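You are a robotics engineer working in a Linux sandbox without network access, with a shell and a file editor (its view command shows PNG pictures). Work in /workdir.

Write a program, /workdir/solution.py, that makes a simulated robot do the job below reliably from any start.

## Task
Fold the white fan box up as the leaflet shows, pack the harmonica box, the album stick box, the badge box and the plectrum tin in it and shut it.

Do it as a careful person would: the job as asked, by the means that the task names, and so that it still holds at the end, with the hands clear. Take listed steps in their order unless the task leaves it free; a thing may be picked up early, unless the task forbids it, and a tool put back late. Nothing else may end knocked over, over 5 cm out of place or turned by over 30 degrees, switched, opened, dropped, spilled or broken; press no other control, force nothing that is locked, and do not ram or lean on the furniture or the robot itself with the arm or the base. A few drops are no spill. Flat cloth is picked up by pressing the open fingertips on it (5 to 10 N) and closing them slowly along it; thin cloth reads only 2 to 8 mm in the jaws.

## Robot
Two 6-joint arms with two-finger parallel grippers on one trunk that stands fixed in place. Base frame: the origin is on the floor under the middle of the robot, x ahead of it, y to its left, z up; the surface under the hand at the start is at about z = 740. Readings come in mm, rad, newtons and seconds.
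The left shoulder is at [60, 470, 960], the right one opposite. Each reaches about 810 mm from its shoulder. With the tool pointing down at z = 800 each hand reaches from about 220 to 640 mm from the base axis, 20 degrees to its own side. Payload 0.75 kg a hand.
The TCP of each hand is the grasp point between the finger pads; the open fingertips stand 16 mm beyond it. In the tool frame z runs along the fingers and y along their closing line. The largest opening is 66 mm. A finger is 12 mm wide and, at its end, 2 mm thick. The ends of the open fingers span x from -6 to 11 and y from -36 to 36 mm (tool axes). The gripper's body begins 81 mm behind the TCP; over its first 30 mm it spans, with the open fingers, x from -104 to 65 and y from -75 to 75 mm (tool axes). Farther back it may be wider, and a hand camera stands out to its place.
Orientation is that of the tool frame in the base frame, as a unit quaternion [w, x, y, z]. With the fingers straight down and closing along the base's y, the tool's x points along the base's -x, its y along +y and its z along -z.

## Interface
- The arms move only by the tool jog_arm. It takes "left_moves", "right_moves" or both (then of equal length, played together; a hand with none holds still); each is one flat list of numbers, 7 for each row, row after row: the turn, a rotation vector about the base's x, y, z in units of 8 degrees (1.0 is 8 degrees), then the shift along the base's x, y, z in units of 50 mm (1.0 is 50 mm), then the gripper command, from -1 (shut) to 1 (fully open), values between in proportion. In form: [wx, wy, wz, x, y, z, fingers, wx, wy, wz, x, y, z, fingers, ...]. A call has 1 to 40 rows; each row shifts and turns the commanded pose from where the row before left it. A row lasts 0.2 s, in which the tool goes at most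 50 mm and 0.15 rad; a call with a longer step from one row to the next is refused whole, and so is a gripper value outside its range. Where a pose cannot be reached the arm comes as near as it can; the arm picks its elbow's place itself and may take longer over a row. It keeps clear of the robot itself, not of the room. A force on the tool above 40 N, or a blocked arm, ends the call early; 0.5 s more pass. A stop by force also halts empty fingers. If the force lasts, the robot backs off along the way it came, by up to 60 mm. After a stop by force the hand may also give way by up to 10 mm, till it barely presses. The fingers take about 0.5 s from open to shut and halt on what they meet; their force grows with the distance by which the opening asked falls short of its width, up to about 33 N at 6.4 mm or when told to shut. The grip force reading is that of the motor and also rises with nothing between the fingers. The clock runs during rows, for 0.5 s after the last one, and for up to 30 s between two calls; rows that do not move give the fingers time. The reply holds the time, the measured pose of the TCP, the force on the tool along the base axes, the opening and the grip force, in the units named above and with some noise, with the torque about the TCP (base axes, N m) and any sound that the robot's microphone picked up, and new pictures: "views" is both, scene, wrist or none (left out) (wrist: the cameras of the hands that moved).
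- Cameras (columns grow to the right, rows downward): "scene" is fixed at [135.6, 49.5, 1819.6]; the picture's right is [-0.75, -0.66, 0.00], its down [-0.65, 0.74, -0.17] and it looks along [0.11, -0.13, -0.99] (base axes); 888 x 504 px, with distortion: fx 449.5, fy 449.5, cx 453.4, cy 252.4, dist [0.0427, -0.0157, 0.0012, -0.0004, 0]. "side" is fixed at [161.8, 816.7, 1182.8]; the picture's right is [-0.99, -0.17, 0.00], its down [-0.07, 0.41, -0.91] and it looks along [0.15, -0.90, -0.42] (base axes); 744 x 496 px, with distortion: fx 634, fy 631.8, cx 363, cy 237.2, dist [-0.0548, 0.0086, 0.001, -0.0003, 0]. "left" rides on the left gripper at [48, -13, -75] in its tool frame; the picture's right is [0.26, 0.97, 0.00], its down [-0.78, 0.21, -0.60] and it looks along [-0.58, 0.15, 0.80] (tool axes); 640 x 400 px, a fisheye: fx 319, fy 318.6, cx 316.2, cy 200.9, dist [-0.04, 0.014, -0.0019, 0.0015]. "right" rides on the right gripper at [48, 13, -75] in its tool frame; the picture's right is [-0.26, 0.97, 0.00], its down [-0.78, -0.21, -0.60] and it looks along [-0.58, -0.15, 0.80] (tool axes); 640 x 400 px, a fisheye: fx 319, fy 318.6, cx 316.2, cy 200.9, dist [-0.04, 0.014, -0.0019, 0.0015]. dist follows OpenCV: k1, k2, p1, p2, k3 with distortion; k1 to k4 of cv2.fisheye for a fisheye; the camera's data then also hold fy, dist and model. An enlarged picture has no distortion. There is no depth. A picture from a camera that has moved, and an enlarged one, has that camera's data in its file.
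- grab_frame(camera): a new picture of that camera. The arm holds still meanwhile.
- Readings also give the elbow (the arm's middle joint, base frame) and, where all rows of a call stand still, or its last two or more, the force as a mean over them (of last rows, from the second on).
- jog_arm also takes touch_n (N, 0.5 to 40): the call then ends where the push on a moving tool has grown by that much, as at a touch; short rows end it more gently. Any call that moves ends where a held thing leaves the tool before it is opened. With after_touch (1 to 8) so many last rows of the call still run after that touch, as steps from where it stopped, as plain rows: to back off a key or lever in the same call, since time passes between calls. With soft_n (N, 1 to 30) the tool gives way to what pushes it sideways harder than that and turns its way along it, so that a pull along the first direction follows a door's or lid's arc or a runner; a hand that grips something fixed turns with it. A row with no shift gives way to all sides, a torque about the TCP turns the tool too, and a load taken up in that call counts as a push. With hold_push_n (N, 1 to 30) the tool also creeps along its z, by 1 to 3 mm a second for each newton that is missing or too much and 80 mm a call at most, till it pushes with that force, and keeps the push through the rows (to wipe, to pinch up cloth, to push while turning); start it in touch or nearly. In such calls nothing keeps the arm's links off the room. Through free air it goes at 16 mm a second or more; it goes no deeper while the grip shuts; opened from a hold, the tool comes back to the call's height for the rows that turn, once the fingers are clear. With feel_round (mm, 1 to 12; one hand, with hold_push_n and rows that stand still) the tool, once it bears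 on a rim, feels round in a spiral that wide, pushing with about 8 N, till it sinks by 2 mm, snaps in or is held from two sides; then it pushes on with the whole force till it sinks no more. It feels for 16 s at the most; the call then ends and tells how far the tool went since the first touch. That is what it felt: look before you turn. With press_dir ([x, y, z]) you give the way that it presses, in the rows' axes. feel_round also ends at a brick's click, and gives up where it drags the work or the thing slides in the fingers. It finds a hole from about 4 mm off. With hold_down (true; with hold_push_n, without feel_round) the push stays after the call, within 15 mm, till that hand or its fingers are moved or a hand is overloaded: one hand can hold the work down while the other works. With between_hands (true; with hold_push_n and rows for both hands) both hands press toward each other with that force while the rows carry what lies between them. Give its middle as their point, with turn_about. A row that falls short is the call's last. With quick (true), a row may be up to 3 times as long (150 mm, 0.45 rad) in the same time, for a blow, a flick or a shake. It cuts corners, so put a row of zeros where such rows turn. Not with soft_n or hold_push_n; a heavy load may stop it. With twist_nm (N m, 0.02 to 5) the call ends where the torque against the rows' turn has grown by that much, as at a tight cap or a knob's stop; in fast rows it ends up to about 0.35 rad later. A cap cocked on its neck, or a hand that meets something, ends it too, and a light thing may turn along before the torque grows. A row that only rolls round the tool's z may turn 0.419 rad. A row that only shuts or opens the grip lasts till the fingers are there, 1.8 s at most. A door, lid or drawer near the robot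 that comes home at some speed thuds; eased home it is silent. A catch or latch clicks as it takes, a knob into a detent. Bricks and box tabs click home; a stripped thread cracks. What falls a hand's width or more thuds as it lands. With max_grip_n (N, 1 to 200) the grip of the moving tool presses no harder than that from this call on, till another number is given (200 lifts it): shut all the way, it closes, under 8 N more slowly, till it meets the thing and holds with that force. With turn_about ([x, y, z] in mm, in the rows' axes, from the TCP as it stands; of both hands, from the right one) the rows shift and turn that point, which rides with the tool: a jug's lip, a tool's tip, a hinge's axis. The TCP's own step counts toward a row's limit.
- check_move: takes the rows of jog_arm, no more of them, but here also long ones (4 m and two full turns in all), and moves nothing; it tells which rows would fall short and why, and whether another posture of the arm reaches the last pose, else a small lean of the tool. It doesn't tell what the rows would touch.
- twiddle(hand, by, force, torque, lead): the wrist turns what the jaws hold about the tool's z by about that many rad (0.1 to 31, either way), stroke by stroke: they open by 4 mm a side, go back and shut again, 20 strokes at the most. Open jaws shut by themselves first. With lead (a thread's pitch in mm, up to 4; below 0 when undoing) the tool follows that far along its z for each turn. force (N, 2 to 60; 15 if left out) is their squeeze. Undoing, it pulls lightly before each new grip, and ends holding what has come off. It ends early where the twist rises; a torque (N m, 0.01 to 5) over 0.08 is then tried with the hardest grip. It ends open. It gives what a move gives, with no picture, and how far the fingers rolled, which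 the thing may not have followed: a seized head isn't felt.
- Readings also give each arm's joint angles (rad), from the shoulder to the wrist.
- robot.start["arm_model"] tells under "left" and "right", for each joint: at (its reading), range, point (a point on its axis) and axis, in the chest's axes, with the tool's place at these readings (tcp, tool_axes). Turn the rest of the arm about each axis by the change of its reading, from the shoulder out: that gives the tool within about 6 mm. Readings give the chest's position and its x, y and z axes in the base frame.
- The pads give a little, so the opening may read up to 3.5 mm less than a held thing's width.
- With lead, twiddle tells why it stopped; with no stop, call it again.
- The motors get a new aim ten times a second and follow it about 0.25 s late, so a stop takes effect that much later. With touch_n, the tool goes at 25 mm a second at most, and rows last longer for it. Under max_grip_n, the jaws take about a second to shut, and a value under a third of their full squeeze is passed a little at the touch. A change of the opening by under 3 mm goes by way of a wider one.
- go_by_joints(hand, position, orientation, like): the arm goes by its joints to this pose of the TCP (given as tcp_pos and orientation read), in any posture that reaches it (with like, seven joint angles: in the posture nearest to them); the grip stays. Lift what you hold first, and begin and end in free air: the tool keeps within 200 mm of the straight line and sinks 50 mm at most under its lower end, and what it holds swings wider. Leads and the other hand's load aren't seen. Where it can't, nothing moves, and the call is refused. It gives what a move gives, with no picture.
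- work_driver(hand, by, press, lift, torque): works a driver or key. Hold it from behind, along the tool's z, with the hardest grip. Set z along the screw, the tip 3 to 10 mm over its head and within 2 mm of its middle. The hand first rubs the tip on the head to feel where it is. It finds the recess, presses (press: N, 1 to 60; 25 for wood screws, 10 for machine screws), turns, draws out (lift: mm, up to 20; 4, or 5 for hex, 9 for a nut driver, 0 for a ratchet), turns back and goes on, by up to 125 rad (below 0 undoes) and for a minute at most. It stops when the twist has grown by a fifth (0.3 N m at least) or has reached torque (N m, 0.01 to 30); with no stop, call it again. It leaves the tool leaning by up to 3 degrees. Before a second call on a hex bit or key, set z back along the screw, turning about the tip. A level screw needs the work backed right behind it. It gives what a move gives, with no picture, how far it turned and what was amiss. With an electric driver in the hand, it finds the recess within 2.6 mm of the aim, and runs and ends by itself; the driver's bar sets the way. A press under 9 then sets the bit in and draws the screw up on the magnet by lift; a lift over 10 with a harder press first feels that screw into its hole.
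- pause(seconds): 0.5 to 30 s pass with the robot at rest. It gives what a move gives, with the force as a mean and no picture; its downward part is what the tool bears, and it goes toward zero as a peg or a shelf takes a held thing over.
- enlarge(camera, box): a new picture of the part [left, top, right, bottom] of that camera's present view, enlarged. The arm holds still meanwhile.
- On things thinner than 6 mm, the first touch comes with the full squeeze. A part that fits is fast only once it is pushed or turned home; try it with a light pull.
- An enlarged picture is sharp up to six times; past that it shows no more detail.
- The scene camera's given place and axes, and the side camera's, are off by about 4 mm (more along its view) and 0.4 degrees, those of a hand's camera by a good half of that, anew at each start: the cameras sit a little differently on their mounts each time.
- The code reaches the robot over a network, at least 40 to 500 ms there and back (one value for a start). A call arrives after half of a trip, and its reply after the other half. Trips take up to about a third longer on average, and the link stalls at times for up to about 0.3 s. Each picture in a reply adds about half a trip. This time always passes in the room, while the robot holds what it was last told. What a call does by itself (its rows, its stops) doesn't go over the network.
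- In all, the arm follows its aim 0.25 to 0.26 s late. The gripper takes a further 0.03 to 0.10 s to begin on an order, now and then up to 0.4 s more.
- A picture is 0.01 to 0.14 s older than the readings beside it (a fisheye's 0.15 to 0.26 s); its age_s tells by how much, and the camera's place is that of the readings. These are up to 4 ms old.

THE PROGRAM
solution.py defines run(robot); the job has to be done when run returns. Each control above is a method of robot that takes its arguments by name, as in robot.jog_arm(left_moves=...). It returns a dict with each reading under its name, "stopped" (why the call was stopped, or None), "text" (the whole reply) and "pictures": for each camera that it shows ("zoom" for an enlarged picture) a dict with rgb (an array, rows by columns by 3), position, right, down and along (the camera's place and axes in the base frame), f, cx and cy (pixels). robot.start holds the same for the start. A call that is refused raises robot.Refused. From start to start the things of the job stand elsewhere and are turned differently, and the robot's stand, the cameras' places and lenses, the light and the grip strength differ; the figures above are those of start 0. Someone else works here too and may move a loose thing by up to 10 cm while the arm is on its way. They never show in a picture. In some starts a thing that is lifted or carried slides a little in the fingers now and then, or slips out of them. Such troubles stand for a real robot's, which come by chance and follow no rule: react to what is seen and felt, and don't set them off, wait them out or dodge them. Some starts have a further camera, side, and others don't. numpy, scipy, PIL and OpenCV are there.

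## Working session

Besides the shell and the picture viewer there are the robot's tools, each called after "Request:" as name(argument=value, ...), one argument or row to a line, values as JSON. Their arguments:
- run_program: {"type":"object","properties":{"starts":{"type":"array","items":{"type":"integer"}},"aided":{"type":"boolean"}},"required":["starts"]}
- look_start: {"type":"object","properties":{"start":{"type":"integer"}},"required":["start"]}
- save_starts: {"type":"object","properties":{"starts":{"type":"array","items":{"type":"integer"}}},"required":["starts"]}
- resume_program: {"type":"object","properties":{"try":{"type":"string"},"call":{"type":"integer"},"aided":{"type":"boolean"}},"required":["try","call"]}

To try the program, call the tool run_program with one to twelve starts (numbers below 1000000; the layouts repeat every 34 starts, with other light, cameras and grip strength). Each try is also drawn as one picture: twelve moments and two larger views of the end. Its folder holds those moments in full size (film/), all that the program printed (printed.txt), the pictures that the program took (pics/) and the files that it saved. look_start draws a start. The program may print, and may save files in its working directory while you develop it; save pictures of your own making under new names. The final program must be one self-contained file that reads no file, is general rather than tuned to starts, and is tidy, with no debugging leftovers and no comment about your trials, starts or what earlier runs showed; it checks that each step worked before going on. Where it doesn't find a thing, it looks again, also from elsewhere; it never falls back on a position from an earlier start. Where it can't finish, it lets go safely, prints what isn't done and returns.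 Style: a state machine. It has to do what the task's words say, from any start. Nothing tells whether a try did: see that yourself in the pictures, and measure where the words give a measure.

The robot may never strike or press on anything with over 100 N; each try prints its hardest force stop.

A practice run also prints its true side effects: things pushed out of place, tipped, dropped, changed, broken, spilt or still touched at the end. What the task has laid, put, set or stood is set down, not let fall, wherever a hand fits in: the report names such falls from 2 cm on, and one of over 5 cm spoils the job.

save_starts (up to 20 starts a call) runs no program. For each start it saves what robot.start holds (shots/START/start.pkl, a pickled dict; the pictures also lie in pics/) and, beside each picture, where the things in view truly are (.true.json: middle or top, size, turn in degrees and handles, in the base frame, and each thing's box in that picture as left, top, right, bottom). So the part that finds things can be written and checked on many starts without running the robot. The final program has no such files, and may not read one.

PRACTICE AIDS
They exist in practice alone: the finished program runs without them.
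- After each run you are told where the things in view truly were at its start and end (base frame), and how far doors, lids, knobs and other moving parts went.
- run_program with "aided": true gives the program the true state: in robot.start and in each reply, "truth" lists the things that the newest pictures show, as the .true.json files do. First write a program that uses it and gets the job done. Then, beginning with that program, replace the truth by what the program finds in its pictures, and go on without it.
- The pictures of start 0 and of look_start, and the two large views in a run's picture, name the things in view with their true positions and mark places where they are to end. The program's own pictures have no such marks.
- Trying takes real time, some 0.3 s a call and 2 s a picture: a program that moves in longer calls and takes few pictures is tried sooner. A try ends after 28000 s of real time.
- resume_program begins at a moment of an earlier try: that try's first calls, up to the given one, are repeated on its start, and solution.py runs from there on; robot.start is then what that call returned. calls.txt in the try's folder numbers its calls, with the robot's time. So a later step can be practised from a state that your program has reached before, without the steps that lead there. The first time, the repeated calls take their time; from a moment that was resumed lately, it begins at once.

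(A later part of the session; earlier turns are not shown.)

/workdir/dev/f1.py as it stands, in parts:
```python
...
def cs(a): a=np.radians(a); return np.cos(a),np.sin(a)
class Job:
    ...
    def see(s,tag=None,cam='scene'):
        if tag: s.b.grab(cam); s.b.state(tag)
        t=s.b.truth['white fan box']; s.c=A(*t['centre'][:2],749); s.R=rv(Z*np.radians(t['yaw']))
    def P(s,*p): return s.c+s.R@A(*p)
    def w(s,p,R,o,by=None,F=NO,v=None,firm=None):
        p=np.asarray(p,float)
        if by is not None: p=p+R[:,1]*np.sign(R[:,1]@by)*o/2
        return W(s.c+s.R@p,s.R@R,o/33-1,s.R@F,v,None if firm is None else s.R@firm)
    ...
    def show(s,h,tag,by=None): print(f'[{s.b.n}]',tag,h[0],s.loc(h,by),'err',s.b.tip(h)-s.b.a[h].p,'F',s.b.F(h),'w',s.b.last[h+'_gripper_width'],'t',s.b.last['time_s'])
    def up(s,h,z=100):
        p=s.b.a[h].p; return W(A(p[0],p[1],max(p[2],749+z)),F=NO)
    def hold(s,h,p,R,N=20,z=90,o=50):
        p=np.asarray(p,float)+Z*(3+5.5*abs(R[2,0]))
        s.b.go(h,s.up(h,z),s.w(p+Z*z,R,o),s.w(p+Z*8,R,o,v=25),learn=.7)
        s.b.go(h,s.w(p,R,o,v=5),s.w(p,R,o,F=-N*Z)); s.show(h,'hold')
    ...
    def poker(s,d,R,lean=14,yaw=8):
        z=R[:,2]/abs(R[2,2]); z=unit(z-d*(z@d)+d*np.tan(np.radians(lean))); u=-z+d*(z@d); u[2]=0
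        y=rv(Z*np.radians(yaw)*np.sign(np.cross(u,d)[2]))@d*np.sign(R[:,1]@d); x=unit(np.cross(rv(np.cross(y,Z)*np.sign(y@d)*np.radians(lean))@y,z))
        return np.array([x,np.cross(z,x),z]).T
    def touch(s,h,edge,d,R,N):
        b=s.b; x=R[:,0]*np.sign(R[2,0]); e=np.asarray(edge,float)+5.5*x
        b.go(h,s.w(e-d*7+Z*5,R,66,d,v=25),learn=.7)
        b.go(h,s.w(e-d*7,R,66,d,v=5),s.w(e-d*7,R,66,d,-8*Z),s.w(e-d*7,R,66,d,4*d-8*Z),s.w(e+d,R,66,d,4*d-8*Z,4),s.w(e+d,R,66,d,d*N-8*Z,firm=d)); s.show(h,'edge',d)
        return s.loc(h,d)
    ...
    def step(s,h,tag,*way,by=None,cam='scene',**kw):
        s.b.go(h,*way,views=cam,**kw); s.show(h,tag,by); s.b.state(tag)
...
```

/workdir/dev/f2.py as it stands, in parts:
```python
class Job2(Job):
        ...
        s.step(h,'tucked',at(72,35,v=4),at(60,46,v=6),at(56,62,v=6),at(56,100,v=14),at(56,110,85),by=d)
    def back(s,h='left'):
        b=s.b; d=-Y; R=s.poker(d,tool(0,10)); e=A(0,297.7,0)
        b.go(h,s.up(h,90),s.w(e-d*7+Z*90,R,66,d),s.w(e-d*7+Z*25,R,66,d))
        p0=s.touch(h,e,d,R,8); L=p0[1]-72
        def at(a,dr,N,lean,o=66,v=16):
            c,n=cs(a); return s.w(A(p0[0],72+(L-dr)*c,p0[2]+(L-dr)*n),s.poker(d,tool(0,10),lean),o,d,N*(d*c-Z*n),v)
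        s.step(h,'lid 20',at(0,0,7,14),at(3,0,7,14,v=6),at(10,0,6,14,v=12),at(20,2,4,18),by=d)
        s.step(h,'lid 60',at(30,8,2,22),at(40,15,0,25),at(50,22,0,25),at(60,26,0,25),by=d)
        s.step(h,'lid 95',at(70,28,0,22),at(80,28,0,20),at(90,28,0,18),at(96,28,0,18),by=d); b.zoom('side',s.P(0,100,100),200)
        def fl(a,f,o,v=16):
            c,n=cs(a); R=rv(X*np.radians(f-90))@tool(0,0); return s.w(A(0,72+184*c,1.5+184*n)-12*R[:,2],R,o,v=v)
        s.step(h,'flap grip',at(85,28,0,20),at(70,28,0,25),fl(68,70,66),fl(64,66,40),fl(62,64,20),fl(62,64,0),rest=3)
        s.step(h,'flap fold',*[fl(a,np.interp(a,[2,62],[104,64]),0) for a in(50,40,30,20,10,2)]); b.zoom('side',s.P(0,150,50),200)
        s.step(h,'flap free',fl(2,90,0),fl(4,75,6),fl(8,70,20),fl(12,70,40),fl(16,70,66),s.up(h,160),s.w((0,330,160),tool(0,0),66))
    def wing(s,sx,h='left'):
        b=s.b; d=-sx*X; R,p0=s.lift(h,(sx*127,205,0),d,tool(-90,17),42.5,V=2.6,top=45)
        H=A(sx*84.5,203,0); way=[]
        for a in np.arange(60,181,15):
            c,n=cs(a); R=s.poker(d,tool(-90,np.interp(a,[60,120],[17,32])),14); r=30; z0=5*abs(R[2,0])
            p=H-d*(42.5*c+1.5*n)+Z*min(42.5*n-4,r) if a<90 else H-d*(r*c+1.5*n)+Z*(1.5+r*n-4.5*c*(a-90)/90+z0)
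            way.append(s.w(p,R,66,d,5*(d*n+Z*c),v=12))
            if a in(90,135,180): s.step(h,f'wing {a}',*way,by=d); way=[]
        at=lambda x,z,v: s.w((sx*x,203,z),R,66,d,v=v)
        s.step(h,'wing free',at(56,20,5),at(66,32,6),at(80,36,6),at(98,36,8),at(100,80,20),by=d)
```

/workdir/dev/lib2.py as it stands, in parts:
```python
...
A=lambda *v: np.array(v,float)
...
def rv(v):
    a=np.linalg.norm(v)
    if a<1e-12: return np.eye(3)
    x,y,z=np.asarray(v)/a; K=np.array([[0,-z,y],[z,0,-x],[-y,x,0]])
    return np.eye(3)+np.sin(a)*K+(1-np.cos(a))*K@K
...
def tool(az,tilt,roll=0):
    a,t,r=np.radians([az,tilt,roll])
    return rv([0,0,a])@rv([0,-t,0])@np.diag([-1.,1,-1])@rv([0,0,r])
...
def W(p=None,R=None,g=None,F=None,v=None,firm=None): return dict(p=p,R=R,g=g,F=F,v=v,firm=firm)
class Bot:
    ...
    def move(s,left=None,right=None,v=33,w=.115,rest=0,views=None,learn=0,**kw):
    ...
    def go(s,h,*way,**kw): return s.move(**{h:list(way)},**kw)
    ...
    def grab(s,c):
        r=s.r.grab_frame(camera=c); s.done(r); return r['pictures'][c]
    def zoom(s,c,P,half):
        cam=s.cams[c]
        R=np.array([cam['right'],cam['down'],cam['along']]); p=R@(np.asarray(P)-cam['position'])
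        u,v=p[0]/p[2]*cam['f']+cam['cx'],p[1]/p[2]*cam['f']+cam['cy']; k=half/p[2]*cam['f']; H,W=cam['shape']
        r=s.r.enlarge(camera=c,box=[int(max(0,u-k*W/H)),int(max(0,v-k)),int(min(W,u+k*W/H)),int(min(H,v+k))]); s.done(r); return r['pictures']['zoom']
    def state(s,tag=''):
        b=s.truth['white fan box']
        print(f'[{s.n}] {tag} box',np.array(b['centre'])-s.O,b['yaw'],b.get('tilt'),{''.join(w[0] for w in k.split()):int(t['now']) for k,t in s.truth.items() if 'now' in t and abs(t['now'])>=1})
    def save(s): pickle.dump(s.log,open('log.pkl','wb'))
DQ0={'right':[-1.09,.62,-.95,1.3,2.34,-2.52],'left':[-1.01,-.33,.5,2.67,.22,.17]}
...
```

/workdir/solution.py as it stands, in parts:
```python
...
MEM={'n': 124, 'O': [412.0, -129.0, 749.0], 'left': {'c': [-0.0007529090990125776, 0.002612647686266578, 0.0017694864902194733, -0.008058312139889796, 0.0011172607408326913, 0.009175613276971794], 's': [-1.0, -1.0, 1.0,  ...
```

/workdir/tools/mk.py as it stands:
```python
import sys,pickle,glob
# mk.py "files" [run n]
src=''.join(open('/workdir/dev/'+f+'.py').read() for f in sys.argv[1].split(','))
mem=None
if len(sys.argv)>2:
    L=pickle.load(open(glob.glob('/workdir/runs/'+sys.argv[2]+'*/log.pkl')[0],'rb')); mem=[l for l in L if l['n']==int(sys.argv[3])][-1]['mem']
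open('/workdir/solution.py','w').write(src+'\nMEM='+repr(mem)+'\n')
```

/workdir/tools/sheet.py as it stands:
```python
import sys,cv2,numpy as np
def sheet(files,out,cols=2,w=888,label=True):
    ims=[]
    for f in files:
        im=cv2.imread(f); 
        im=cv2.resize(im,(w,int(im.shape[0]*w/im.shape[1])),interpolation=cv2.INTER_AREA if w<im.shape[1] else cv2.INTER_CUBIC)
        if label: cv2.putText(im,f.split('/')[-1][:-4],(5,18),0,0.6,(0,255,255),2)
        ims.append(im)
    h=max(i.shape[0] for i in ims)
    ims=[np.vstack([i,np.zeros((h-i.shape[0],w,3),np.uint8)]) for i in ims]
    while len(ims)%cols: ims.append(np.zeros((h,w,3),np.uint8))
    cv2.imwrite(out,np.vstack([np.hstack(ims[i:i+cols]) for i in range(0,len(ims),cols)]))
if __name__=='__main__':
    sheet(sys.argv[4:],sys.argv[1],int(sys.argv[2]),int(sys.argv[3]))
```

```bash
cd /workdir; cat runs/047_start0/printed.txt | sed -E "s/'(wt|iw|fw|lfe|rfe|ls|rs)': (88|89|90),? ?//g" | cut -c1-200; python3 tools/sheet.py /tmp/s.png 3 660 runs/047_start0/pics/*zoom.png
```

```text
[127] grip front r [ -1.5 -67.3  18.5] err [-1.5  0.3 -1.5] F [0.6 0.4 7.6] w 8.7 t 216.6
[127] grip front box [-9. 13.  1.] -2.0 0 {'lbe': 49, 'rbe': 56}
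  IK left [92.5 43.  21.3] 3.6 [ 0.8  1.2  0.6  0.3  0.8 -1. ]
  IK left [95.9 42.1 21.3] 5.4 [ 0.8  1.2  0.6  0.3  0.8 -1. ]
  IK left [99.4 41.2 21.3] 9.0 [ 0.8  1.2  0.6  0.3  0.8 -1. ]
[129] tuck l [84.1 39.3 22.1] err [-1.2  7.3  6.3] F [-3.6  0.9 -0.5] w 44.8 t 223.4
[129] tuck box [-8. 13.  2.] -2.0 0 {'lbe': 49, 'rbe': 172}
  IK left [95.9 42.1 21.3] 5.4 [ 0.8  1.2  0.6  0.3  0.8 -1. ]
  IK left [92.5 43.  21.3] 3.6 [ 0.8  1.2  0.6  0.3  0.8 -1. ]
[130] tucked l [ 55.4 108.1  83. ] err [-0.4 -2.  -2. ] F [ 2.9 -2.8 -1.3] w 44.5 t 227.4
[130] tucked box [-8. 13.  1.] -2.0 0 {'lbe': 49, 'rbe': 92}
[132] tuck l [-85.5  33.2  13. ] err [-0.1  1.1 -2.9] F [ 4.1 -2.8 -1.7] w 45.2 t 234.1
[132] tuck box [-11.  13.   1.] -1.0 0 {'lbe': 172, 'rbe': 92}
[133] tucked l [-54.9 110.5  83.3] err [ 0.9  0.5 -1.6] F [ 2.2 -2.9 -1.4] w 44.4 t 238.1
[133] tucked box [-12.  13.   1.] -1.0 0 {'lbe': 92, 'rbe': 92}
[134] ears box [-12.  13.   1.] -1.0 0 {'lbe': 92, 'rbe': 92}
[138] edge l [  7.4 299.1   2. ] err [1.9 1.6 1.3] F [-0.8  8.3  2.1] w 65.5 t 246.0
[139] lid 20 l [  7.2 282.8  76.2] err [-0.2 -0.  -2.9] F [-0.7 -0.9 -2.9] w 64.7 t 248.7
[139] lid 20 box [-12.  12.   2.] -1.0 0 {'lbe': 92, 'rbe': 92}
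[140] lid 60 l [  6.9 174.  173.7] err [-0.3  2.1 -2.7] F [-2.7  2.7 -0.6] w 64.7 t 251.9
[140] lid 60 box [-12.  12.   2.] -1.0 0 {'lbe': 92, 'rbe': 92}
  IK left [  0.4  53.9 211.9] 3.8 [1.  1.  0.2 0.  1.5 1.1]
  IK left [  0.2  43.5 211.3] 11.8 [1.  1.  0.2 0.  1.5 1.1]
  IK left [ -0.   33.1 210.8] 19.8 [1.  1.  0.2 0.  1.5 1.1]
[141] lid 95 l [ -1.8  65.4 191.6] err [-8.9 15.  -8.6] F [0.2 1.7 0.5] w 64.7 t 255.0
[141] lid 95 box [-12.  12.   1.] -1.0 0 {'lbe': 92, 'rbe': 92}
  IK left [  0.2  45.9 211.3] 7.8 [1.  1.  0.2 0.  1.5 1.1]
[143] flap grip l [  0.5 165.8 172. ] err [ 0.6  2.1 -2.8] F [ 3.7 -3.4  0.1] w 0.0 t 259.9
[143] flap grip box [-12.  12.   1.] -1.0 0 {'lbe': 92, 'rbe': 92}
[144] flap fold l [ -0.  253.1  18.4] err [-0.   0.1 -1.2] F [-2.9  3.4  0.5] w 0.0 t 263.4
[144] flap fold box [-12.  12.   1.] -1.0 0 {'lbe': 92, 'rbe': 92}
[146] flap free l [  0.2 330.1 158.3] err [ 0.2  0.1 -1.7] F [ 0.  -0.1 -1.9] w 66.0 t 267.7
[146] flap free box [-12.  12.   1.] -1.0 0 {'lbe': 92, 'rbe': 92}
[147] free front r [ -0.3 -65.   90.5] err [-0.3  2.5  0.5] F [-0.1  0.4 -1.3] w 39.9 t 269.9
[147] free front box [-12.  12.   1.] -1.0 0 {'lbe': 92, 'rbe': 92}
[148] flap done box [-12.  12.   1.] -1.0 0 {'lbe': 92, 'rbe': 92}
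[151] hold r [  1.9 140.5   7.7] err [1.9 0.4 1.2] F [ 4.3  5.1 24.5] w 50.0 t 277.4
[152] lid held box [-12.  12.   1.] -1.0 0 {'lbe': 92, 'rbe': 92}
[156] edge l [129.1 200.4   3. ] err [2.  0.7 1.6] F [11.2 -0.5 10.9] w 66.0 t 285.1
[157] primed box [-12.  11.   1.] -1.0 0 {'lbe': 92, 'rbe': 92}
[159] edge l [128.7 200.7   3.1] err [1.6 1.2 1.7] F [ 7.9  1.1 10.6] w 66.0 t 289.6
[160] lifted l [ 90.  182.3  24.1] err [-26.4 -16.3  -7.7] F [ 6.1 -4.4 -0.9] w 66.0 t 291.5
[160]  box [-11.  11.   1.] -1.0 0 {'lbe': 92, 'rbe': 92}
[163] edge l [128.8 199.1   3.1] err [ 1.7 -0.5  1.7] F [10.9 -1.7 10.3] w 66.0 t 295.8
[164] primed box [-11.  11.   2.] -1.0 0 {'lbe': 92, 'rbe': 92, 'rlw': 2}
[166] edge l [128.3 199.9   2.8] err [1.3 0.3 1.6] F [13.  -2.5 11.7] w 66.0 t 300.5
[167] lifted l [115.4 199.9  31.6] err [-0.4  0.3 -1. ] F [12.2 -3.3  0.8] w 66.0 t 302.4
[167]  box [-11.  11.   2.] -1.0 0 {'lbe': 92, 'rbe': 92, 'rlw': 46}
[168] wing 90 l [ 88.6 199.4  37.3] err [ 2.4 -3.3  3.7] F [ 7.8 -2.6  0.6] w 66.0 t 303.8
[168] wing 90 box [-11.  11.   2.] -1.0 0 {'lbe': 92, 'rbe': 92, 'rlw': 86}
[169] wing 135 l [ 66.4 202.   27.8] err [ 2.  -0.9  1.2] F [ 6.8 -2.4  1.5] w 66.0 t 305.3
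[169] wing 135 box [-11.  11.   2.] -1.0 0 {'lbe': 92, 'rbe': 92, 'rlw': 133}
[170] wing 180 l [ 57.6 202.   11. ] err [ 3.3 -0.8  2.5] F [-0.6  0.   8.2] w 65.5 t 306.9
[170] wing 180 box [-11.  11.   2.] -1.0 0 {'lbe': 92, 'rbe': 92, 'rlw': 172}
[171] wing free l [102.4 201.8  80.4] err [ 2.5 -1.4  0.5] F [ 1.3 -1.4 -2.3] w 65.9 t 310.9
[171] wing free box [-11.  10.   2.] -1.0 0 {'lbe': 92, 'rbe': 92, 'rlw': 91}
[174] edge l [-129.9  197.8    3.3] err [-2.8 -1.9  1.7] F [-10.7   2.2   0.7] w 65.9 t 316.3
[175] primed box [-12.  10.   1.] -1.0 0 {'lbe': 92, 'rbe': 92, 'rlw': 91, 'llw': 1}
[177] edge l [-129.9  199.7    3.2] err [-2.8  0.1  1.5] F [-9.9  0.8 -0.6] w 65.9 t 320.9
[178] lifted l [-115.2  200.2   33.6] err [2.3 0.6 0.3] F [-6.5 -0.9 -0.5] w 65.9 t 323.0
[178]  box [-12.  10.   1.] -1.0 0 {'lbe': 92, 'rbe': 92, 'rlw': 91, 'llw': 50}
[179] wing 90 l [-86.7 200.1  34.5] err [-0.9 -3.1  1.4] F [-2.8 -2.3  1. ] w 65.9 t 324.3
[179] wing 90 box [-12.  10.   2.] -1.0 0 {'lbe': 92, 'rbe': 92, 'rlw': 91, 'llw': 94}
[180] wing 135 l [-66.2 203.2  24.6] err [-1.8 -0.1 -2.3] F [-4.   1.3  3.3] w 65.9 t 325.7
[180] wing 135 box [-12.  10.   1.] -1.0 0 {'lbe': 92, 'rbe': 92, 'rlw': 91, 'llw': 141}
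[181] wing 180 l [-58.8 201.9  11. ] err [-4.4 -1.5  2.5] F [-9.8 10.5 18.5] w 65.9 t 327.1
[181] wing 180 box [-12.  10.   2.] -1.0 0 {'lbe': 92, 'rbe': 92, 'rlw': 91, 'llw': 172}
[182] wing free l [-99.4 203.8  79.2] err [ 0.6  0.8 -0.9] F [ 0.2  1.  -2.3] w 65.9 t 331.0
[182] wing free box [-13.  10.   1.] -1.0 0 {'lbe': 92, 'rbe': 92, 'rlw': 91, 'llw': 92}
[184] lid free r [  0.3  -0.1 149. ] err [ 0.3 -0.1 -1. ] F [ 2.1  2.  -1. ] w 50.0 t 335.5
[184] lid free box [-13.  10.   2.] -1.0 0 {'lbe': 92, 'rbe': 92, 'rlw': 91, 'llw': 92}
```

View /tmp/s.png

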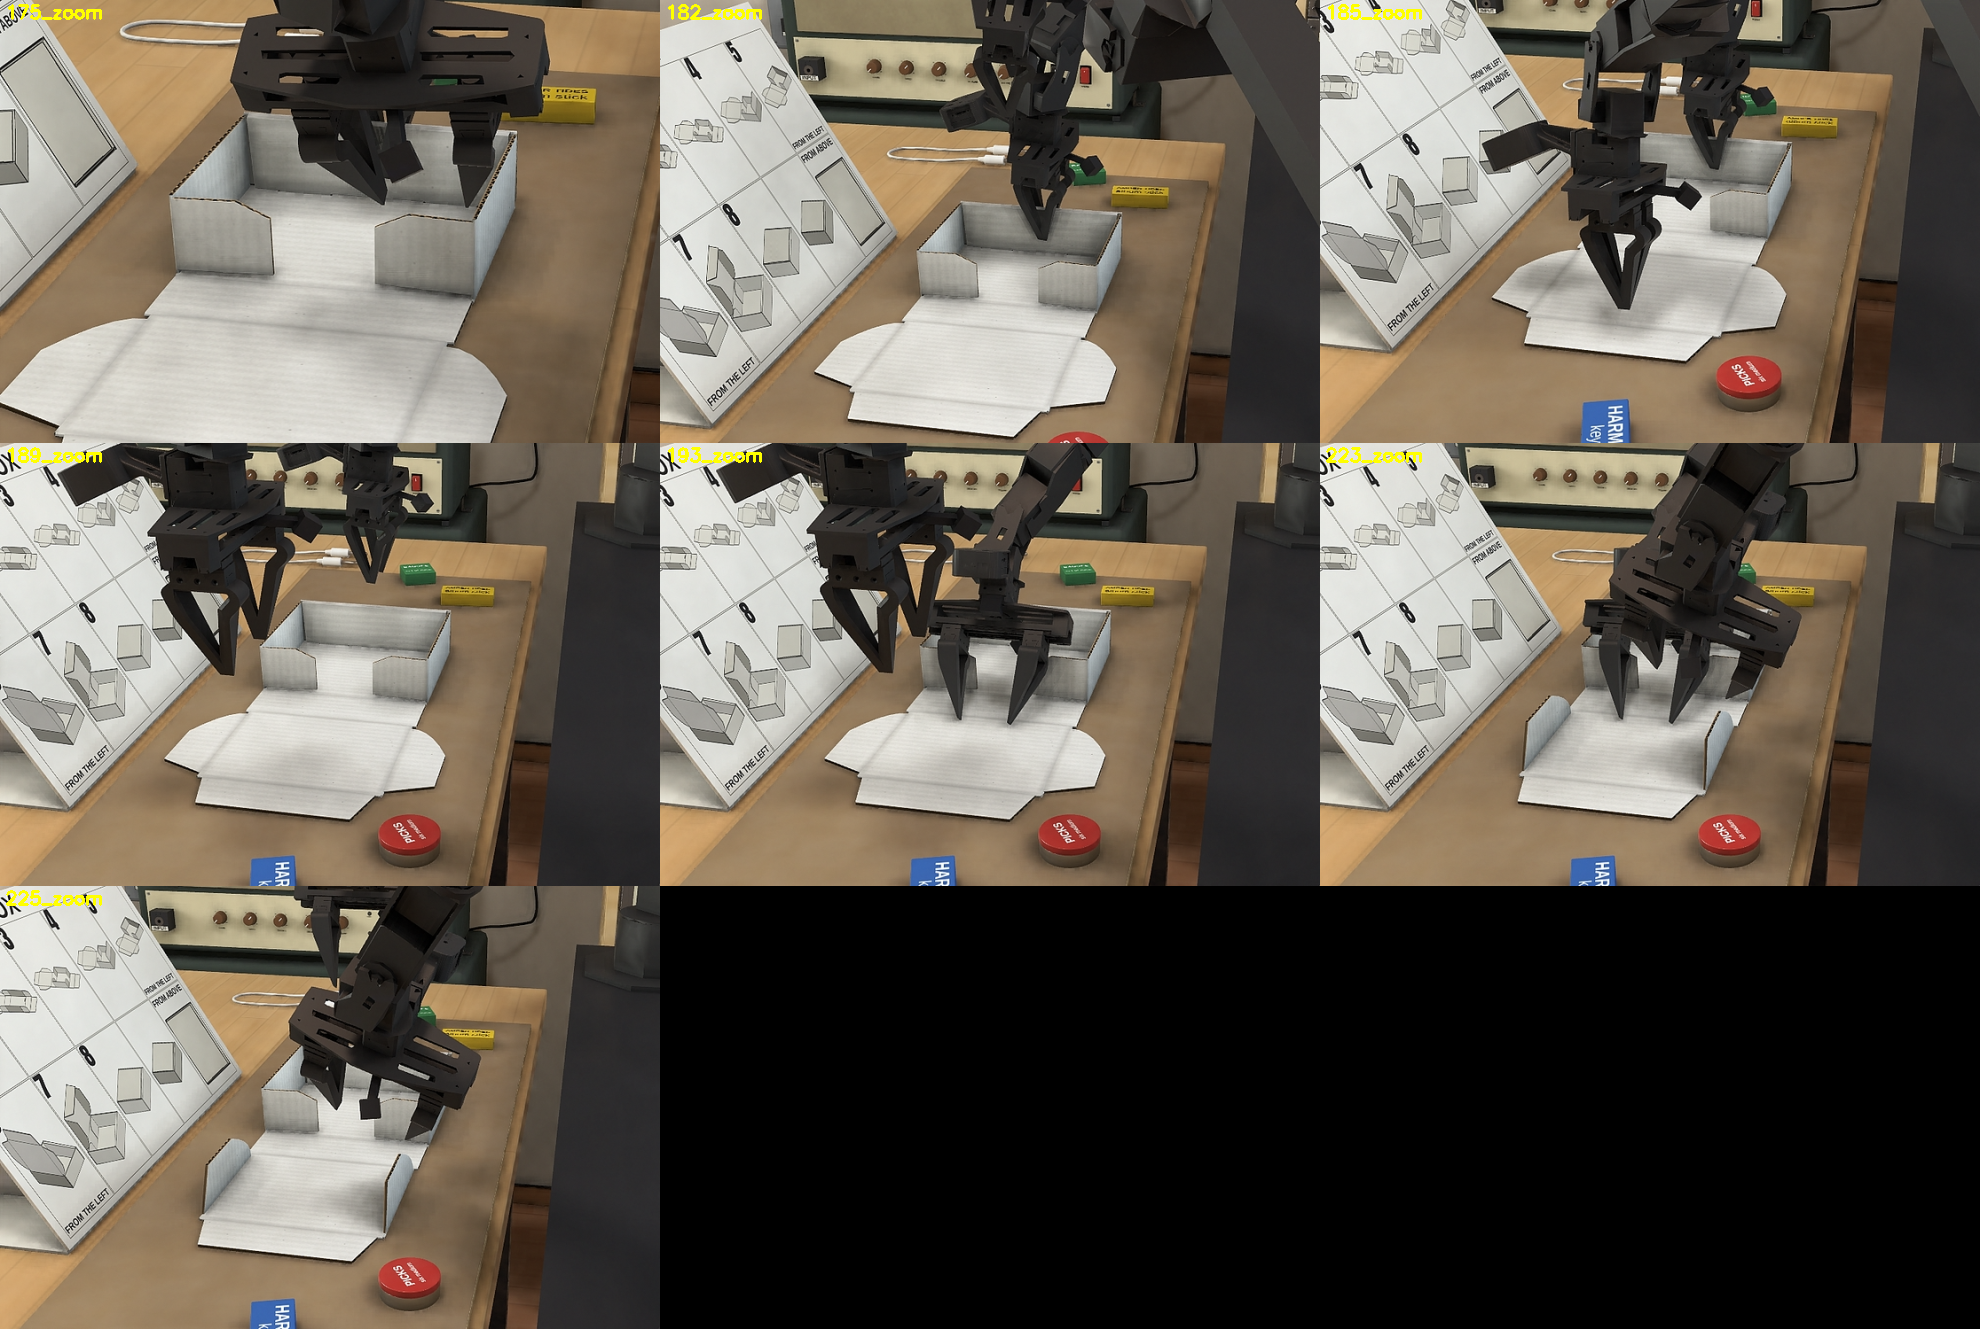

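```bash
cd /workdir
python3 - <<'E'
import re
s=open('/workdir/dev/f2.py').read()
a=s.index("    def back(s"); b=s.index("    def wing(s")
s=s[:a]+'''    def back(s,h='left'):
        b=s.b; d=-Y; R=s.poker(d,tool(0,10)); e=A(0,297.7,0)
        b.go(h,s.up(h,90),s.w(e-d*7+Z*90,R,66,d),s.w(e-d*7+Z*25,R,66,d))
        p0=s.touch(h,e,d,R,10); L=p0[1]-72
        def at(a,dr,N,lean,o=66,v=16):
            c,n=cs(a); return s.w(A(p0[0],72+(L-dr)*c,p0[2]+(L-dr)*n),s.poker(d,tool(0,10),lean),o,d,N*(d*c-Z*n),v,d if N>3 else None)
        s.step(h,'lid 3',at(0,0,9,14),at(3,0,9,14,v=5),by=d)
        s.step(h,'lid 20',at(10,0,7,14,v=12),at(20,2,5,18),by=d)
        s.step(h,'lid 60',at(30,8,2,22),at(40,15,0,25),at(50,22,0,28),at(60,26,0,30),by=d)
        s.step(h,'lid 95',at(70,28,0,33),at(80,28,0,36),at(90,28,0,40),at(96,28,0,40),by=d); b.zoom('side',s.P(0,100,100),200)
        def fl(a,f,o,v=16):
            c,n=cs(a); R=rv(X*np.radians(f-90))@tool(0,0); return s.w(A(0,72+184*c,1.5+184*n)-12*R[:,2],R,o,v=v)
        s.step(h,'flap grip',at(85,28,0,38),at(70,28,0,33),at(56,28,0,30),fl(58,60,40),fl(56,58,20),fl(55,57,0),rest=3)
        s.step(h,'flap fold',*[fl(a,np.interp(a,[2,55],[104,57]),0) for a in(45,35,25,15,8,2)]); b.zoom('side',s.P(0,150,50),200)
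        s.step(h,'flap free',fl(2,90,0),fl(4,75,6),fl(8,70,20),fl(12,70,40),fl(16,70,66),s.up(h,160),s.w((0,330,160),tool(0,0),66))
    def shut(s):
        b=s.b; h='left'; R0=tool(0,0)
        def at(y,z,lean=45,o=0,v=16,F=NO):
            R=rv(-X*np.radians(lean))@R0; return s.w((0,y,z),R,o,Y,F,v)
        def arc(a,r,**k): c,n=cs(a); return at(72+r*c+3*n,r*n-3*c,**k)
        def lid(e,lean,r=56,o=64,**k): c,n=cs(e); return at(72-r*c+3*n,52.5+r*n+3*c,lean,o,**k)
        b.go(h,at(330,120),at(310,30),at(305,6,v=8),learn=.7)
        s.step(h,'under',at(270,5),at(240,5,v=8),arc(15,168),by=Y)
        s.step(h,'lid up',*[arc(a,r) for a,r in((30,165),(45,160),(60,150),(75,135),(88,112))],lid(88,50,o=30),lid(85,50),by=Y)
        s.step(h,'lid 55',lid(70,50),lid(55,48),by=Y); b.zoom('side',s.P(0,30,80),160)
        s.step(h,'lid 35',lid(45,45,v=6),lid(35,40,v=6),by=Y); b.zoom('side',s.P(0,30,80),160)
        Rr=tool(90,45)
        def fl(e,a,r=27,v=10):
            c,n=cs(e); C,N=cs(a); return s.w(A(0,72-133*c+r*C+1.5*N,52.5+133*n+r*N-1.5*C)+5.5*Rr[:,0],Rr,50,v=v)
        b.go('right',W(F=NO),s.w((0,-110,75),Rr,50),s.w((0,-115,130),Rr,50),learn=.5)
        s.step(h,'lid 24',lid(24,33,v=5),by=Y); s.see()
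        s.step('right','flap',fl(24,170),fl(24,200),fl(24,225),fl(24,245),fl(24,265)); b.zoom('side',s.P(0,0,60),140)
        for e,l in((19,30),(14,26)):
            b.move(left=[lid(e,l,v=3)],right=[fl(e,285-e,r=22 if e>15 else 16,v=8)],views='scene'); b.state(f'lid {e}'); s.show(h,'',Y); s.show('right','')
        b.go('right',s.w((0,-90,80),Rr,50,v=8),views='scene'); b.state('right off'); b.zoom('side',s.P(0,0,60),140)
        s.step(h,'down',lid(7,20,v=3,o=60),lid(0,15,v=3,o=58),lid(0,15,o=58,F=-8*Z),by=Y)
        s.step(h,'off',lid(0,15,o=58),at(20,100,15,66,v=6),at(100,160,15,66),by=Y); b.zoom('side',s.P(0,0,60),140)
'''+s[b:]
open('/workdir/dev/f2.py','w').write(s)
E
cat > dev/e24.py <<'E'
def run(robot):
    b=Bot(robot,DQ0,MEM); b.grab('scene'); j=s=Job2(b)
    b.go('left',s.w((0,280,150),tool(-45,15),66))
    s.hold('right',(0,-62,51),tool(90,45),22,z=40); s.see('held')
    s.back(); s.see('flap done'); b.zoom('side',s.P(0,100,50),220)
    s.shut()
    b.save()
E
python3 tools/mk.py lib2,f1,f2,e24 047 184; cat > tools/pr.sh <<'E'
#!/bin/bash
# usage: pr.sh run [width] : print log without settled hinges and build a sheet of the zooms
d=$(ls -d /workdir/runs/$1_start* | head -1)
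sed -E "s/'(wt|iw|fw|lfe|rfe|ls|rs)': (88|89|90),? ?//g" $d/printed.txt | cut -c1-200
python3 /workdir/tools/sheet.py /tmp/s.png 3 ${2:-660} $d/pics/*zoom.png
E
chmod +x tools/pr.sh
```

```text
(no output)
```

Request:
resume_program(
  try="047_start0",
  call=184,
  aided=true,
)

```text
start 0: the program ran to its end; ended at 403 s after 37 calls; force stops 0; side effects: none; picture: runs/048_start0/film.png
truly, at the start (base frame, mm): white fan box middle [412.0, -129.0, 750.0], turned 0.0 degrees; harmonica box middle [359.0, 318.0, 760.0], turned 108.0 degrees; white fan box inside top [412.0, -127.0, 752.0], turned 0.0 degrees; album stick box middle [311.0, -363.0, 758.0], turned -176.0 degrees; badge box middle [394.0, -443.0, 758.0], turned -158.0 degrees; plectrum tin middle [282.0, 212.0, 758.0], turned -55.0 degrees; white fan box left lid wing middle [308.0, 64.0, 750.0], turned to 0.0 degrees (shut 90.0, open 0.0); white fan box lid middle [412.0, 61.0, 750.0], turned to 0.0 degrees (shut 90.0, open 0.0); white fan box left back ear middle [298.0, -32.0, 750.0], turned to 0.0 degrees (shut 90.0, open 0.0); white fan box back wall middle [412.0, -31.0, 750.0], turned to -0.0 degrees (shut 90.0, open 0.0); packing project board middle [397.0, -70.0, 744.0], turned -90.0 degrees; white fan box lid flap middle [412.0, 148.0, 750.0], turned to 0.0 degrees (shut 90.0, open 0.0); white fan box left side middle [297.0, -129.0, 750.0], turned to 0.0 degrees (shut 90.0, open 0.0); white fan box right lid wing middle [516.0, 64.0, 750.0], turned to 0.0 degrees (shut 90.0, open 0.0); white fan box right back ear middle [526.0, -32.0, 750.0], turned to 0.0 degrees (shut 90.0, open 0.0); white fan box right side middle [527.0, -129.0, 750.0], turned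 to 0.0 degrees (shut 90.0, open 0.0)
truly, at the end (base frame, mm): white fan box middle [392.0, -180.0, 750.0], turned -2.0 degrees; harmonica box middle [359.0, 318.0, 760.0], turned 108.0 degrees; white fan box inside top [392.0, -178.0, 752.0], turned -2.0 degrees; album stick box middle [311.0, -363.0, 758.0], turned -176.0 degrees; badge box middle [394.0, -443.0, 758.0], turned -158.0 degrees; plectrum tin middle [282.0, 212.0, 758.0], turned -55.0 degrees; white fan box wall top middle [390.0, -248.0, 802.0], turned to 89.6 degrees (shut 90.0, open 0.0); white fan box lid flap middle [396.0, -52.0, 916.0], turned to 1.0 degrees (shut 90.0, open 0.0); white fan box inner wall middle [390.0, -244.0, 776.0], turned to 89.6 degrees (shut 90.0, open 0.0); white fan box front wall middle [390.0, -252.0, 776.0], turned to 89.4 degrees (shut 90.0, open 0.0); white fan box right front ear middle [450.0, -250.0, 776.0], turned to 89.6 degrees (shut 90.0, open 0.0); white fan box left front ear middle [330.0, -246.0, 776.0], turned to 89.6 degrees (shut 90.0, open 0.0); white fan box lid middle [396.0, -56.0, 828.0], turned to 75.1 degrees (shut 90.0, open 0.0); white fan box right side middle [482.0, -183.0, 776.0], turned to 89.1 degrees (shut 90.0, open 0.0); white fan box left side middle [303.0, -177.0, 776.0], turned to 89.1 degrees (shut 90.0, open 0.0); white fan box right back ear middle [456.0, -120.0, 776.0], turned to 102.2 degrees (shut 90.0, open 0.0)
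truly, parts that move: white fan box left lid wing turns from 90 (shut) to 0 (open) degrees: 0 at the start, 0 to 172 on the way, 104.8 at the end; white fan box lid turns from 90 (shut) to 0 (open) degrees: 0 at the start, 0 to 126.5 on the way, 75.1 at the end; white fan box left back ear turns from 90 (shut) to 0 (open) degrees: 0 at the start, 0 to 172 on the way, 167 at the end; white fan box back wall turns from 90 (shut) to 0 (open) degrees: -0 at the start, -0.2 to 31.2 on the way, 31.2 at the end; white fan box lid flap turns from 90 (shut) to 0 (open) degrees: 0 at the start, 0 to 4.3 on the way, 1 at the end; white fan box left side turns from 90 (shut) to 0 (open) degrees: 0 at the start, 0 to 89.2 on the way, 89.1 at the end; white fan box right lid wing turns from 90 (shut) to 0 (open) degrees: 0 at the start, 0 to 172 on the way, 105 at the end; white fan box right back ear turns from 90 (shut) to 0 (open) degrees: 0 at the start, 0 to 172 on the way, 102.2 at the end
92, 'ls': 89, 'rbe': 92, 'rlw': 105, 'bw': 19}
[209] lid 35 l [ 5.3 33.9 86. ] err [ 4.9  6.2 -1.1] F [-4.9  9.9  5.2] w 64.3 t 385.4
[209] lid 35 box [-12.   9.   1.] -1.0 0 {'llw': 105, 'l': 126, 'wt': 89, 'lf': 1, 'iw': 89, 'fw': 89, 'rfe': 89, 'lfe': 89, 'rs': 89, 'lbe': 92, 'ls': 89, 'rbe': 92, 'rlw': 104, 'bw': 19}
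[212] lid 24 l [ 2.4 22.7 81.9] err [2.2 0.3 3.6] F [-2.7  4.   4.1] w 63.8 t 389.1
[212] lid 24 box [-14.   0.   1.] -1.0 0 {'llw': 104, 'l': 126, 'wt': 89, 'lf': 1, 'iw': 89, 'fw': 89, 'rfe': 89, 'lfe': 89, 'rs': 89, 'lbe': 167, 'ls': 89, 'rbe': 167, 'rlw': 104, 'bw': 18}
[213] flap r [  1.4 -56.6  76.2] err [1.4 0.7 0.3] F [-1.  -1.3  0.1] w 49.9 t 392.1
[213] flap box [-14.   0.   1.] -1.0 0 {'llw': 104, 'l': 126, 'wt': 89, 'lf': 1, 'iw': 89, 'fw': 89, 'rfe': 89, 'lfe': 89, 'rs': 89, 'lbe': 167, 'ls': 89, 'rbe': 167, 'rlw': 104, 'bw': 18}
[215] lid 19 box [-14.  -3.   1.] -1.0 0 {'llw': 104, 'l': 126, 'wt': 89, 'lf': 1, 'iw': 89, 'fw': 89, 'rfe': 89, 'lfe': 89, 'rs': 89, 'lbe': 167, 'ls': 89, 'rbe': 167, 'rlw': 104, 'bw': 22}
[215]  l [ 5.2 22.5 78.4] err [5.1 2.1 4.7] F [-3.7  5.1  5. ] w 63.7 t 393.9
[215]  r [ -0.7 -60.6  69.1] err [-0.7  0.1 -1. ] F [-1.   1.1  1.4] w 49.9 t 393.9
[216] lid 14 box [-14.  -3.   1.] -1.0 0 {'llw': 104, 'l': 126, 'wt': 89, 'lf': 1, 'iw': 89, 'fw': 89, 'rfe': 89, 'lfe': 89, 'rs': 89, 'lbe': 167, 'ls': 89, 'rbe': 167, 'rlw': 104, 'bw': 25}
[216]  l [ 5.1 18.6 76.2] err [ 4.9 -0.2  6.5] F [-1.6  3.8  4.8] w 64.1 t 394.9
[216]  r [ -1.2 -61.1  64. ] err [-1.2  1.1 -0.8] F [0.  0.7 1.4] w 49.9 t 394.9
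[217] right off box [-14.  -3.   1.] -1.0 0 {'llw': 104, 'l': 126, 'wt': 89, 'lf': 1, 'iw': 89, 'fw': 89, 'rfe': 89, 'lfe': 89, 'rs': 89, 'lbe': 167, 'ls': 89, 'rbe': 167, 'rlw': 104, 'bw': 25}
  IK left [-13.2  44.   48. ] 3.6 [1.  1.2 0.4 0.2 1.3 0.9]
  IK left [-13.2  44.   48. ] 3.6 [1.  1.2 0.4 0.2 1.3 0.9]
[219] down l [ 4.1 15.  70.1] err [ 3.9 -1.  13.4] F [ 5.1 -6.4 14.7] w 58.9 t 398.6
[219] down box [-15.  -1.   1.] -1.0 0 {'llw': 104, 'l': 126, 'wt': 89, 'lf': 1, 'iw': 89, 'fw': 89, 'rfe': 89, 'lfe': 89, 'rs': 89, 'lbe': 167, 'ls': 89, 'rbe': 167, 'rlw': 105, 'bw': 31}
  IK left [-13.2  44.   48. ] 3.6 [1.  1.2 0.4 0.2 1.3 0.9]
[220] off l [ -1.3 100.4 155.1] err [-1.2 -0.2 -4.9] F [ 2.1 -3.6 -0.6] w 64.9 t 402.6
[220] off box [-20. -51.   1.] -2.0 0 {'llw': 104, 'l': 75, 'wt': 89, 'lf': 1, 'iw': 89, 'fw': 89, 'rfe': 89, 'lfe': 89, 'rs': 89, 'lbe': 167, 'ls': 89, 'rbe': 102, 'rlw': 105, 'bw': 31}
```

```bash
cd /workdir; tools/pr.sh 048
```

```text
[188] hold r [ -0.1 -62.2  59.5] err [-0.1 -0.2  1.6] F [-1.9 -0.4 22.7] w 49.6 t 342.0
[189] held box [-13.  10.   2.] -1.0 0 {'llw': 92, 'lbe': 92, 'rbe': 92}
[192] edge l [  6.4 299.4   2. ] err [0.6 1.7 1.2] F [0.  9.9 0.4] w 65.9 t 348.3
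[193] lid 3 l [  5.7 298.8  11.4] err [-1.2 -0.2 -2.6] F [-0.1  9.7 -2.8] w 65.9 t 350.0
[193] lid 3 box [-13.  10.   1.] -1.0 0 {'llw': 92, 'l': 2, 'lbe': 92, 'rbe': 92, 'rlw': 91}
[194] lid 20 l [  5.9 285.9  76.4] err [-0.7  2.1 -3. ] F [-0.5  6.3 -1.4] w 65.9 t 352.0
[194] lid 20 box [-13.  10.   1.] -1.0 0 {'llw': 92, 'l': 12, 'lf': 2, 'lbe': 92, 'rbe': 92, 'rlw': 91}
[195] lid 60 l [  8.8 175.8 175.9] err [ 2.5  3.1 -0.6] F [-2.5  3.5 -0.1] w 65.9 t 355.2
[195] lid 60 box [-13.   9.   1.] -1.0 0 {'llw': 92, 'l': 64, 'lf': 4, 'lbe': 92, 'rbe': 92, 'rlw': 91}
[196] lid 95 l [  4.9  52.2 197.9] err [-1.5  1.1 -2.4] F [-3.1  3.9 -0.7] w 65.9 t 358.2
[196] lid 95 box [-13.   9.   2.] -1.0 0 {'llw': 92, 'l': 64, 'lf': 4, 'lbe': 92, 'rbe': 92, 'rlw': 91}
[198] flap grip l [ -1.  184.1 160.3] err [-1.   0.1 -2. ] F [ 3.6 -3.3  0.2] w 0.0 t 362.9
[198] flap grip box [-12.   9.   2.] -1.0 0 {'llw': 92, 'l': 22, 'lf': 1, 'lbe': 92, 'rbe': 92, 'rlw': 91}
[199] flap fold l [  0.3 254.   18.9] err [ 0.4  1.1 -0.7] F [-2.1  4.   0.9] w 0.0 t 366.3
[199] flap fold box [-12.   9.   2.] -1.0 0 {'llw': 92, 'l': 7, 'lf': 1, 'lbe': 92, 'rbe': 92, 'rlw': 91}
[201] flap free l [  1.5 328.2 160. ] err [ 1.5 -1.8 -0. ] F [ 0.6  0.  -1. ] w 66.0 t 370.6
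[201] flap free box [-12.   9.   2.] -1.0 0 {'llw': 92, 'l': 7, 'lbe': 92, 'rbe': 92, 'rlw': 91}
[202] flap done box [-12.   9.   2.] -1.0 0 {'llw': 92, 'l': 7, 'lbe': 92, 'rbe': 92, 'rlw': 91}
[205] under l [ -2.5 237.   36.5] err [-2.4  2.  -4.1] F [ 1.3  0.5 -3.2] w 0.0 t 378.1
[205] under box [-12.   9.   2.] -1.0 0 {'llw': 92, 'l': 32, 'lbe': 92, 'rbe': 92, 'rlw': 91}
[206] lid up l [  1.7  72.5 108.8] err [1.8 2.2 0.3] F [0.2 0.9 2.9] w 63.7 t 382.3
[206] lid up box [-12.   9.   1.] -1.0 0 {'llw': 104, 'l': 104, 'lf': 1, 'lbe': 92, 'rbe': 92, 'rlw': 104, 'bw': 13}
[207] lid 55 l [ 3.3 48.4 95.5] err [ 2.9  6.3 -4.5] F [-4.6  7.5  2.2] w 64.3 t 383.5
[207] lid 55 box [-12.   9.   1.] -1.0 0 {'llw': 105, 'l': 115, 'lf': 1, 'lbe': 92, 'rbe': 92, 'rlw': 105, 'bw': 19}
[209] lid 35 l [ 5.3 33.9 86. ] err [ 4.9  6.2 -1.1] F [-4.9  9.9  5.2] w 64.3 t 385.4
[209] lid 35 box [-12.   9.   1.] -1.0 0 {'llw': 105, 'l': 126, 'lf': 1, 'lbe': 92, 'rbe': 92, 'rlw': 104, 'bw': 19}
[212] lid 24 l [ 2.4 22.7 81.9] err [2.2 0.3 3.6] F [-2.7  4.   4.1] w 63.8 t 389.1
[212] lid 24 box [-14.   0.   1.] -1.0 0 {'llw': 104, 'l': 126, 'lf': 1, 'lbe': 167, 'rbe': 167, 'rlw': 104, 'bw': 18}
[213] flap r [  1.4 -56.6  76.2] err [1.4 0.7 0.3] F [-1.  -1.3  0.1] w 49.9 t 392.1
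[213] flap box [-14.   0.   1.] -1.0 0 {'llw': 104, 'l': 126, 'lf': 1, 'lbe': 167, 'rbe': 167, 'rlw': 104, 'bw': 18}
[215] lid 19 box [-14.  -3.   1.] -1.0 0 {'llw': 104, 'l': 126, 'lf': 1, 'lbe': 167, 'rbe': 167, 'rlw': 104, 'bw': 22}
[215]  l [ 5.2 22.5 78.4] err [5.1 2.1 4.7] F [-3.7  5.1  5. ] w 63.7 t 393.9
[215]  r [ -0.7 -60.6  69.1] err [-0.7  0.1 -1. ] F [-1.   1.1  1.4] w 49.9 t 393.9
[216] lid 14 box [-14.  -3.   1.] -1.0 0 {'llw': 104, 'l': 126, 'lf': 1, 'lbe': 167, 'rbe': 167, 'rlw': 104, 'bw': 25}
[216]  l [ 5.1 18.6 76.2] err [ 4.9 -0.2  6.5] F [-1.6  3.8  4.8] w 64.1 t 394.9
[216]  r [ -1.2 -61.1  64. ] err [-1.2  1.1 -0.8] F [0.  0.7 1.4] w 49.9 t 394.9
[217] right off box [-14.  -3.   1.] -1.0 0 {'llw': 104, 'l': 126, 'lf': 1, 'lbe': 167, 'rbe': 167, 'rlw': 104, 'bw': 25}
  IK left [-13.2  44.   48. ] 3.6 [1.  1.2 0.4 0.2 1.3 0.9]
  IK left [-13.2  44.   48. ] 3.6 [1.  1.2 0.4 0.2 1.3 0.9]
[219] down l [ 4.1 15.  70.1] err [ 3.9 -1.  13.4] F [ 5.1 -6.4 14.7] w 58.9 t 398.6
[219] down box [-15.  -1.   1.] -1.0 0 {'llw': 104, 'l': 126, 'lf': 1, 'lbe': 167, 'rbe': 167, 'rlw': 105, 'bw': 31}
  IK left [-13.2  44.   48. ] 3.6 [1.  1.2 0.4 0.2 1.3 0.9]
[220] off l [ -1.3 100.4 155.1] err [-1.2 -0.2 -4.9] F [ 2.1 -3.6 -0.6] w 64.9 t 402.6
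[220] off box [-20. -51.   1.] -2.0 0 {'llw': 104, 'l': 75, 'lf': 1, 'lbe': 167, 'rbe': 102, 'rlw': 105, 'bw': 31}
```

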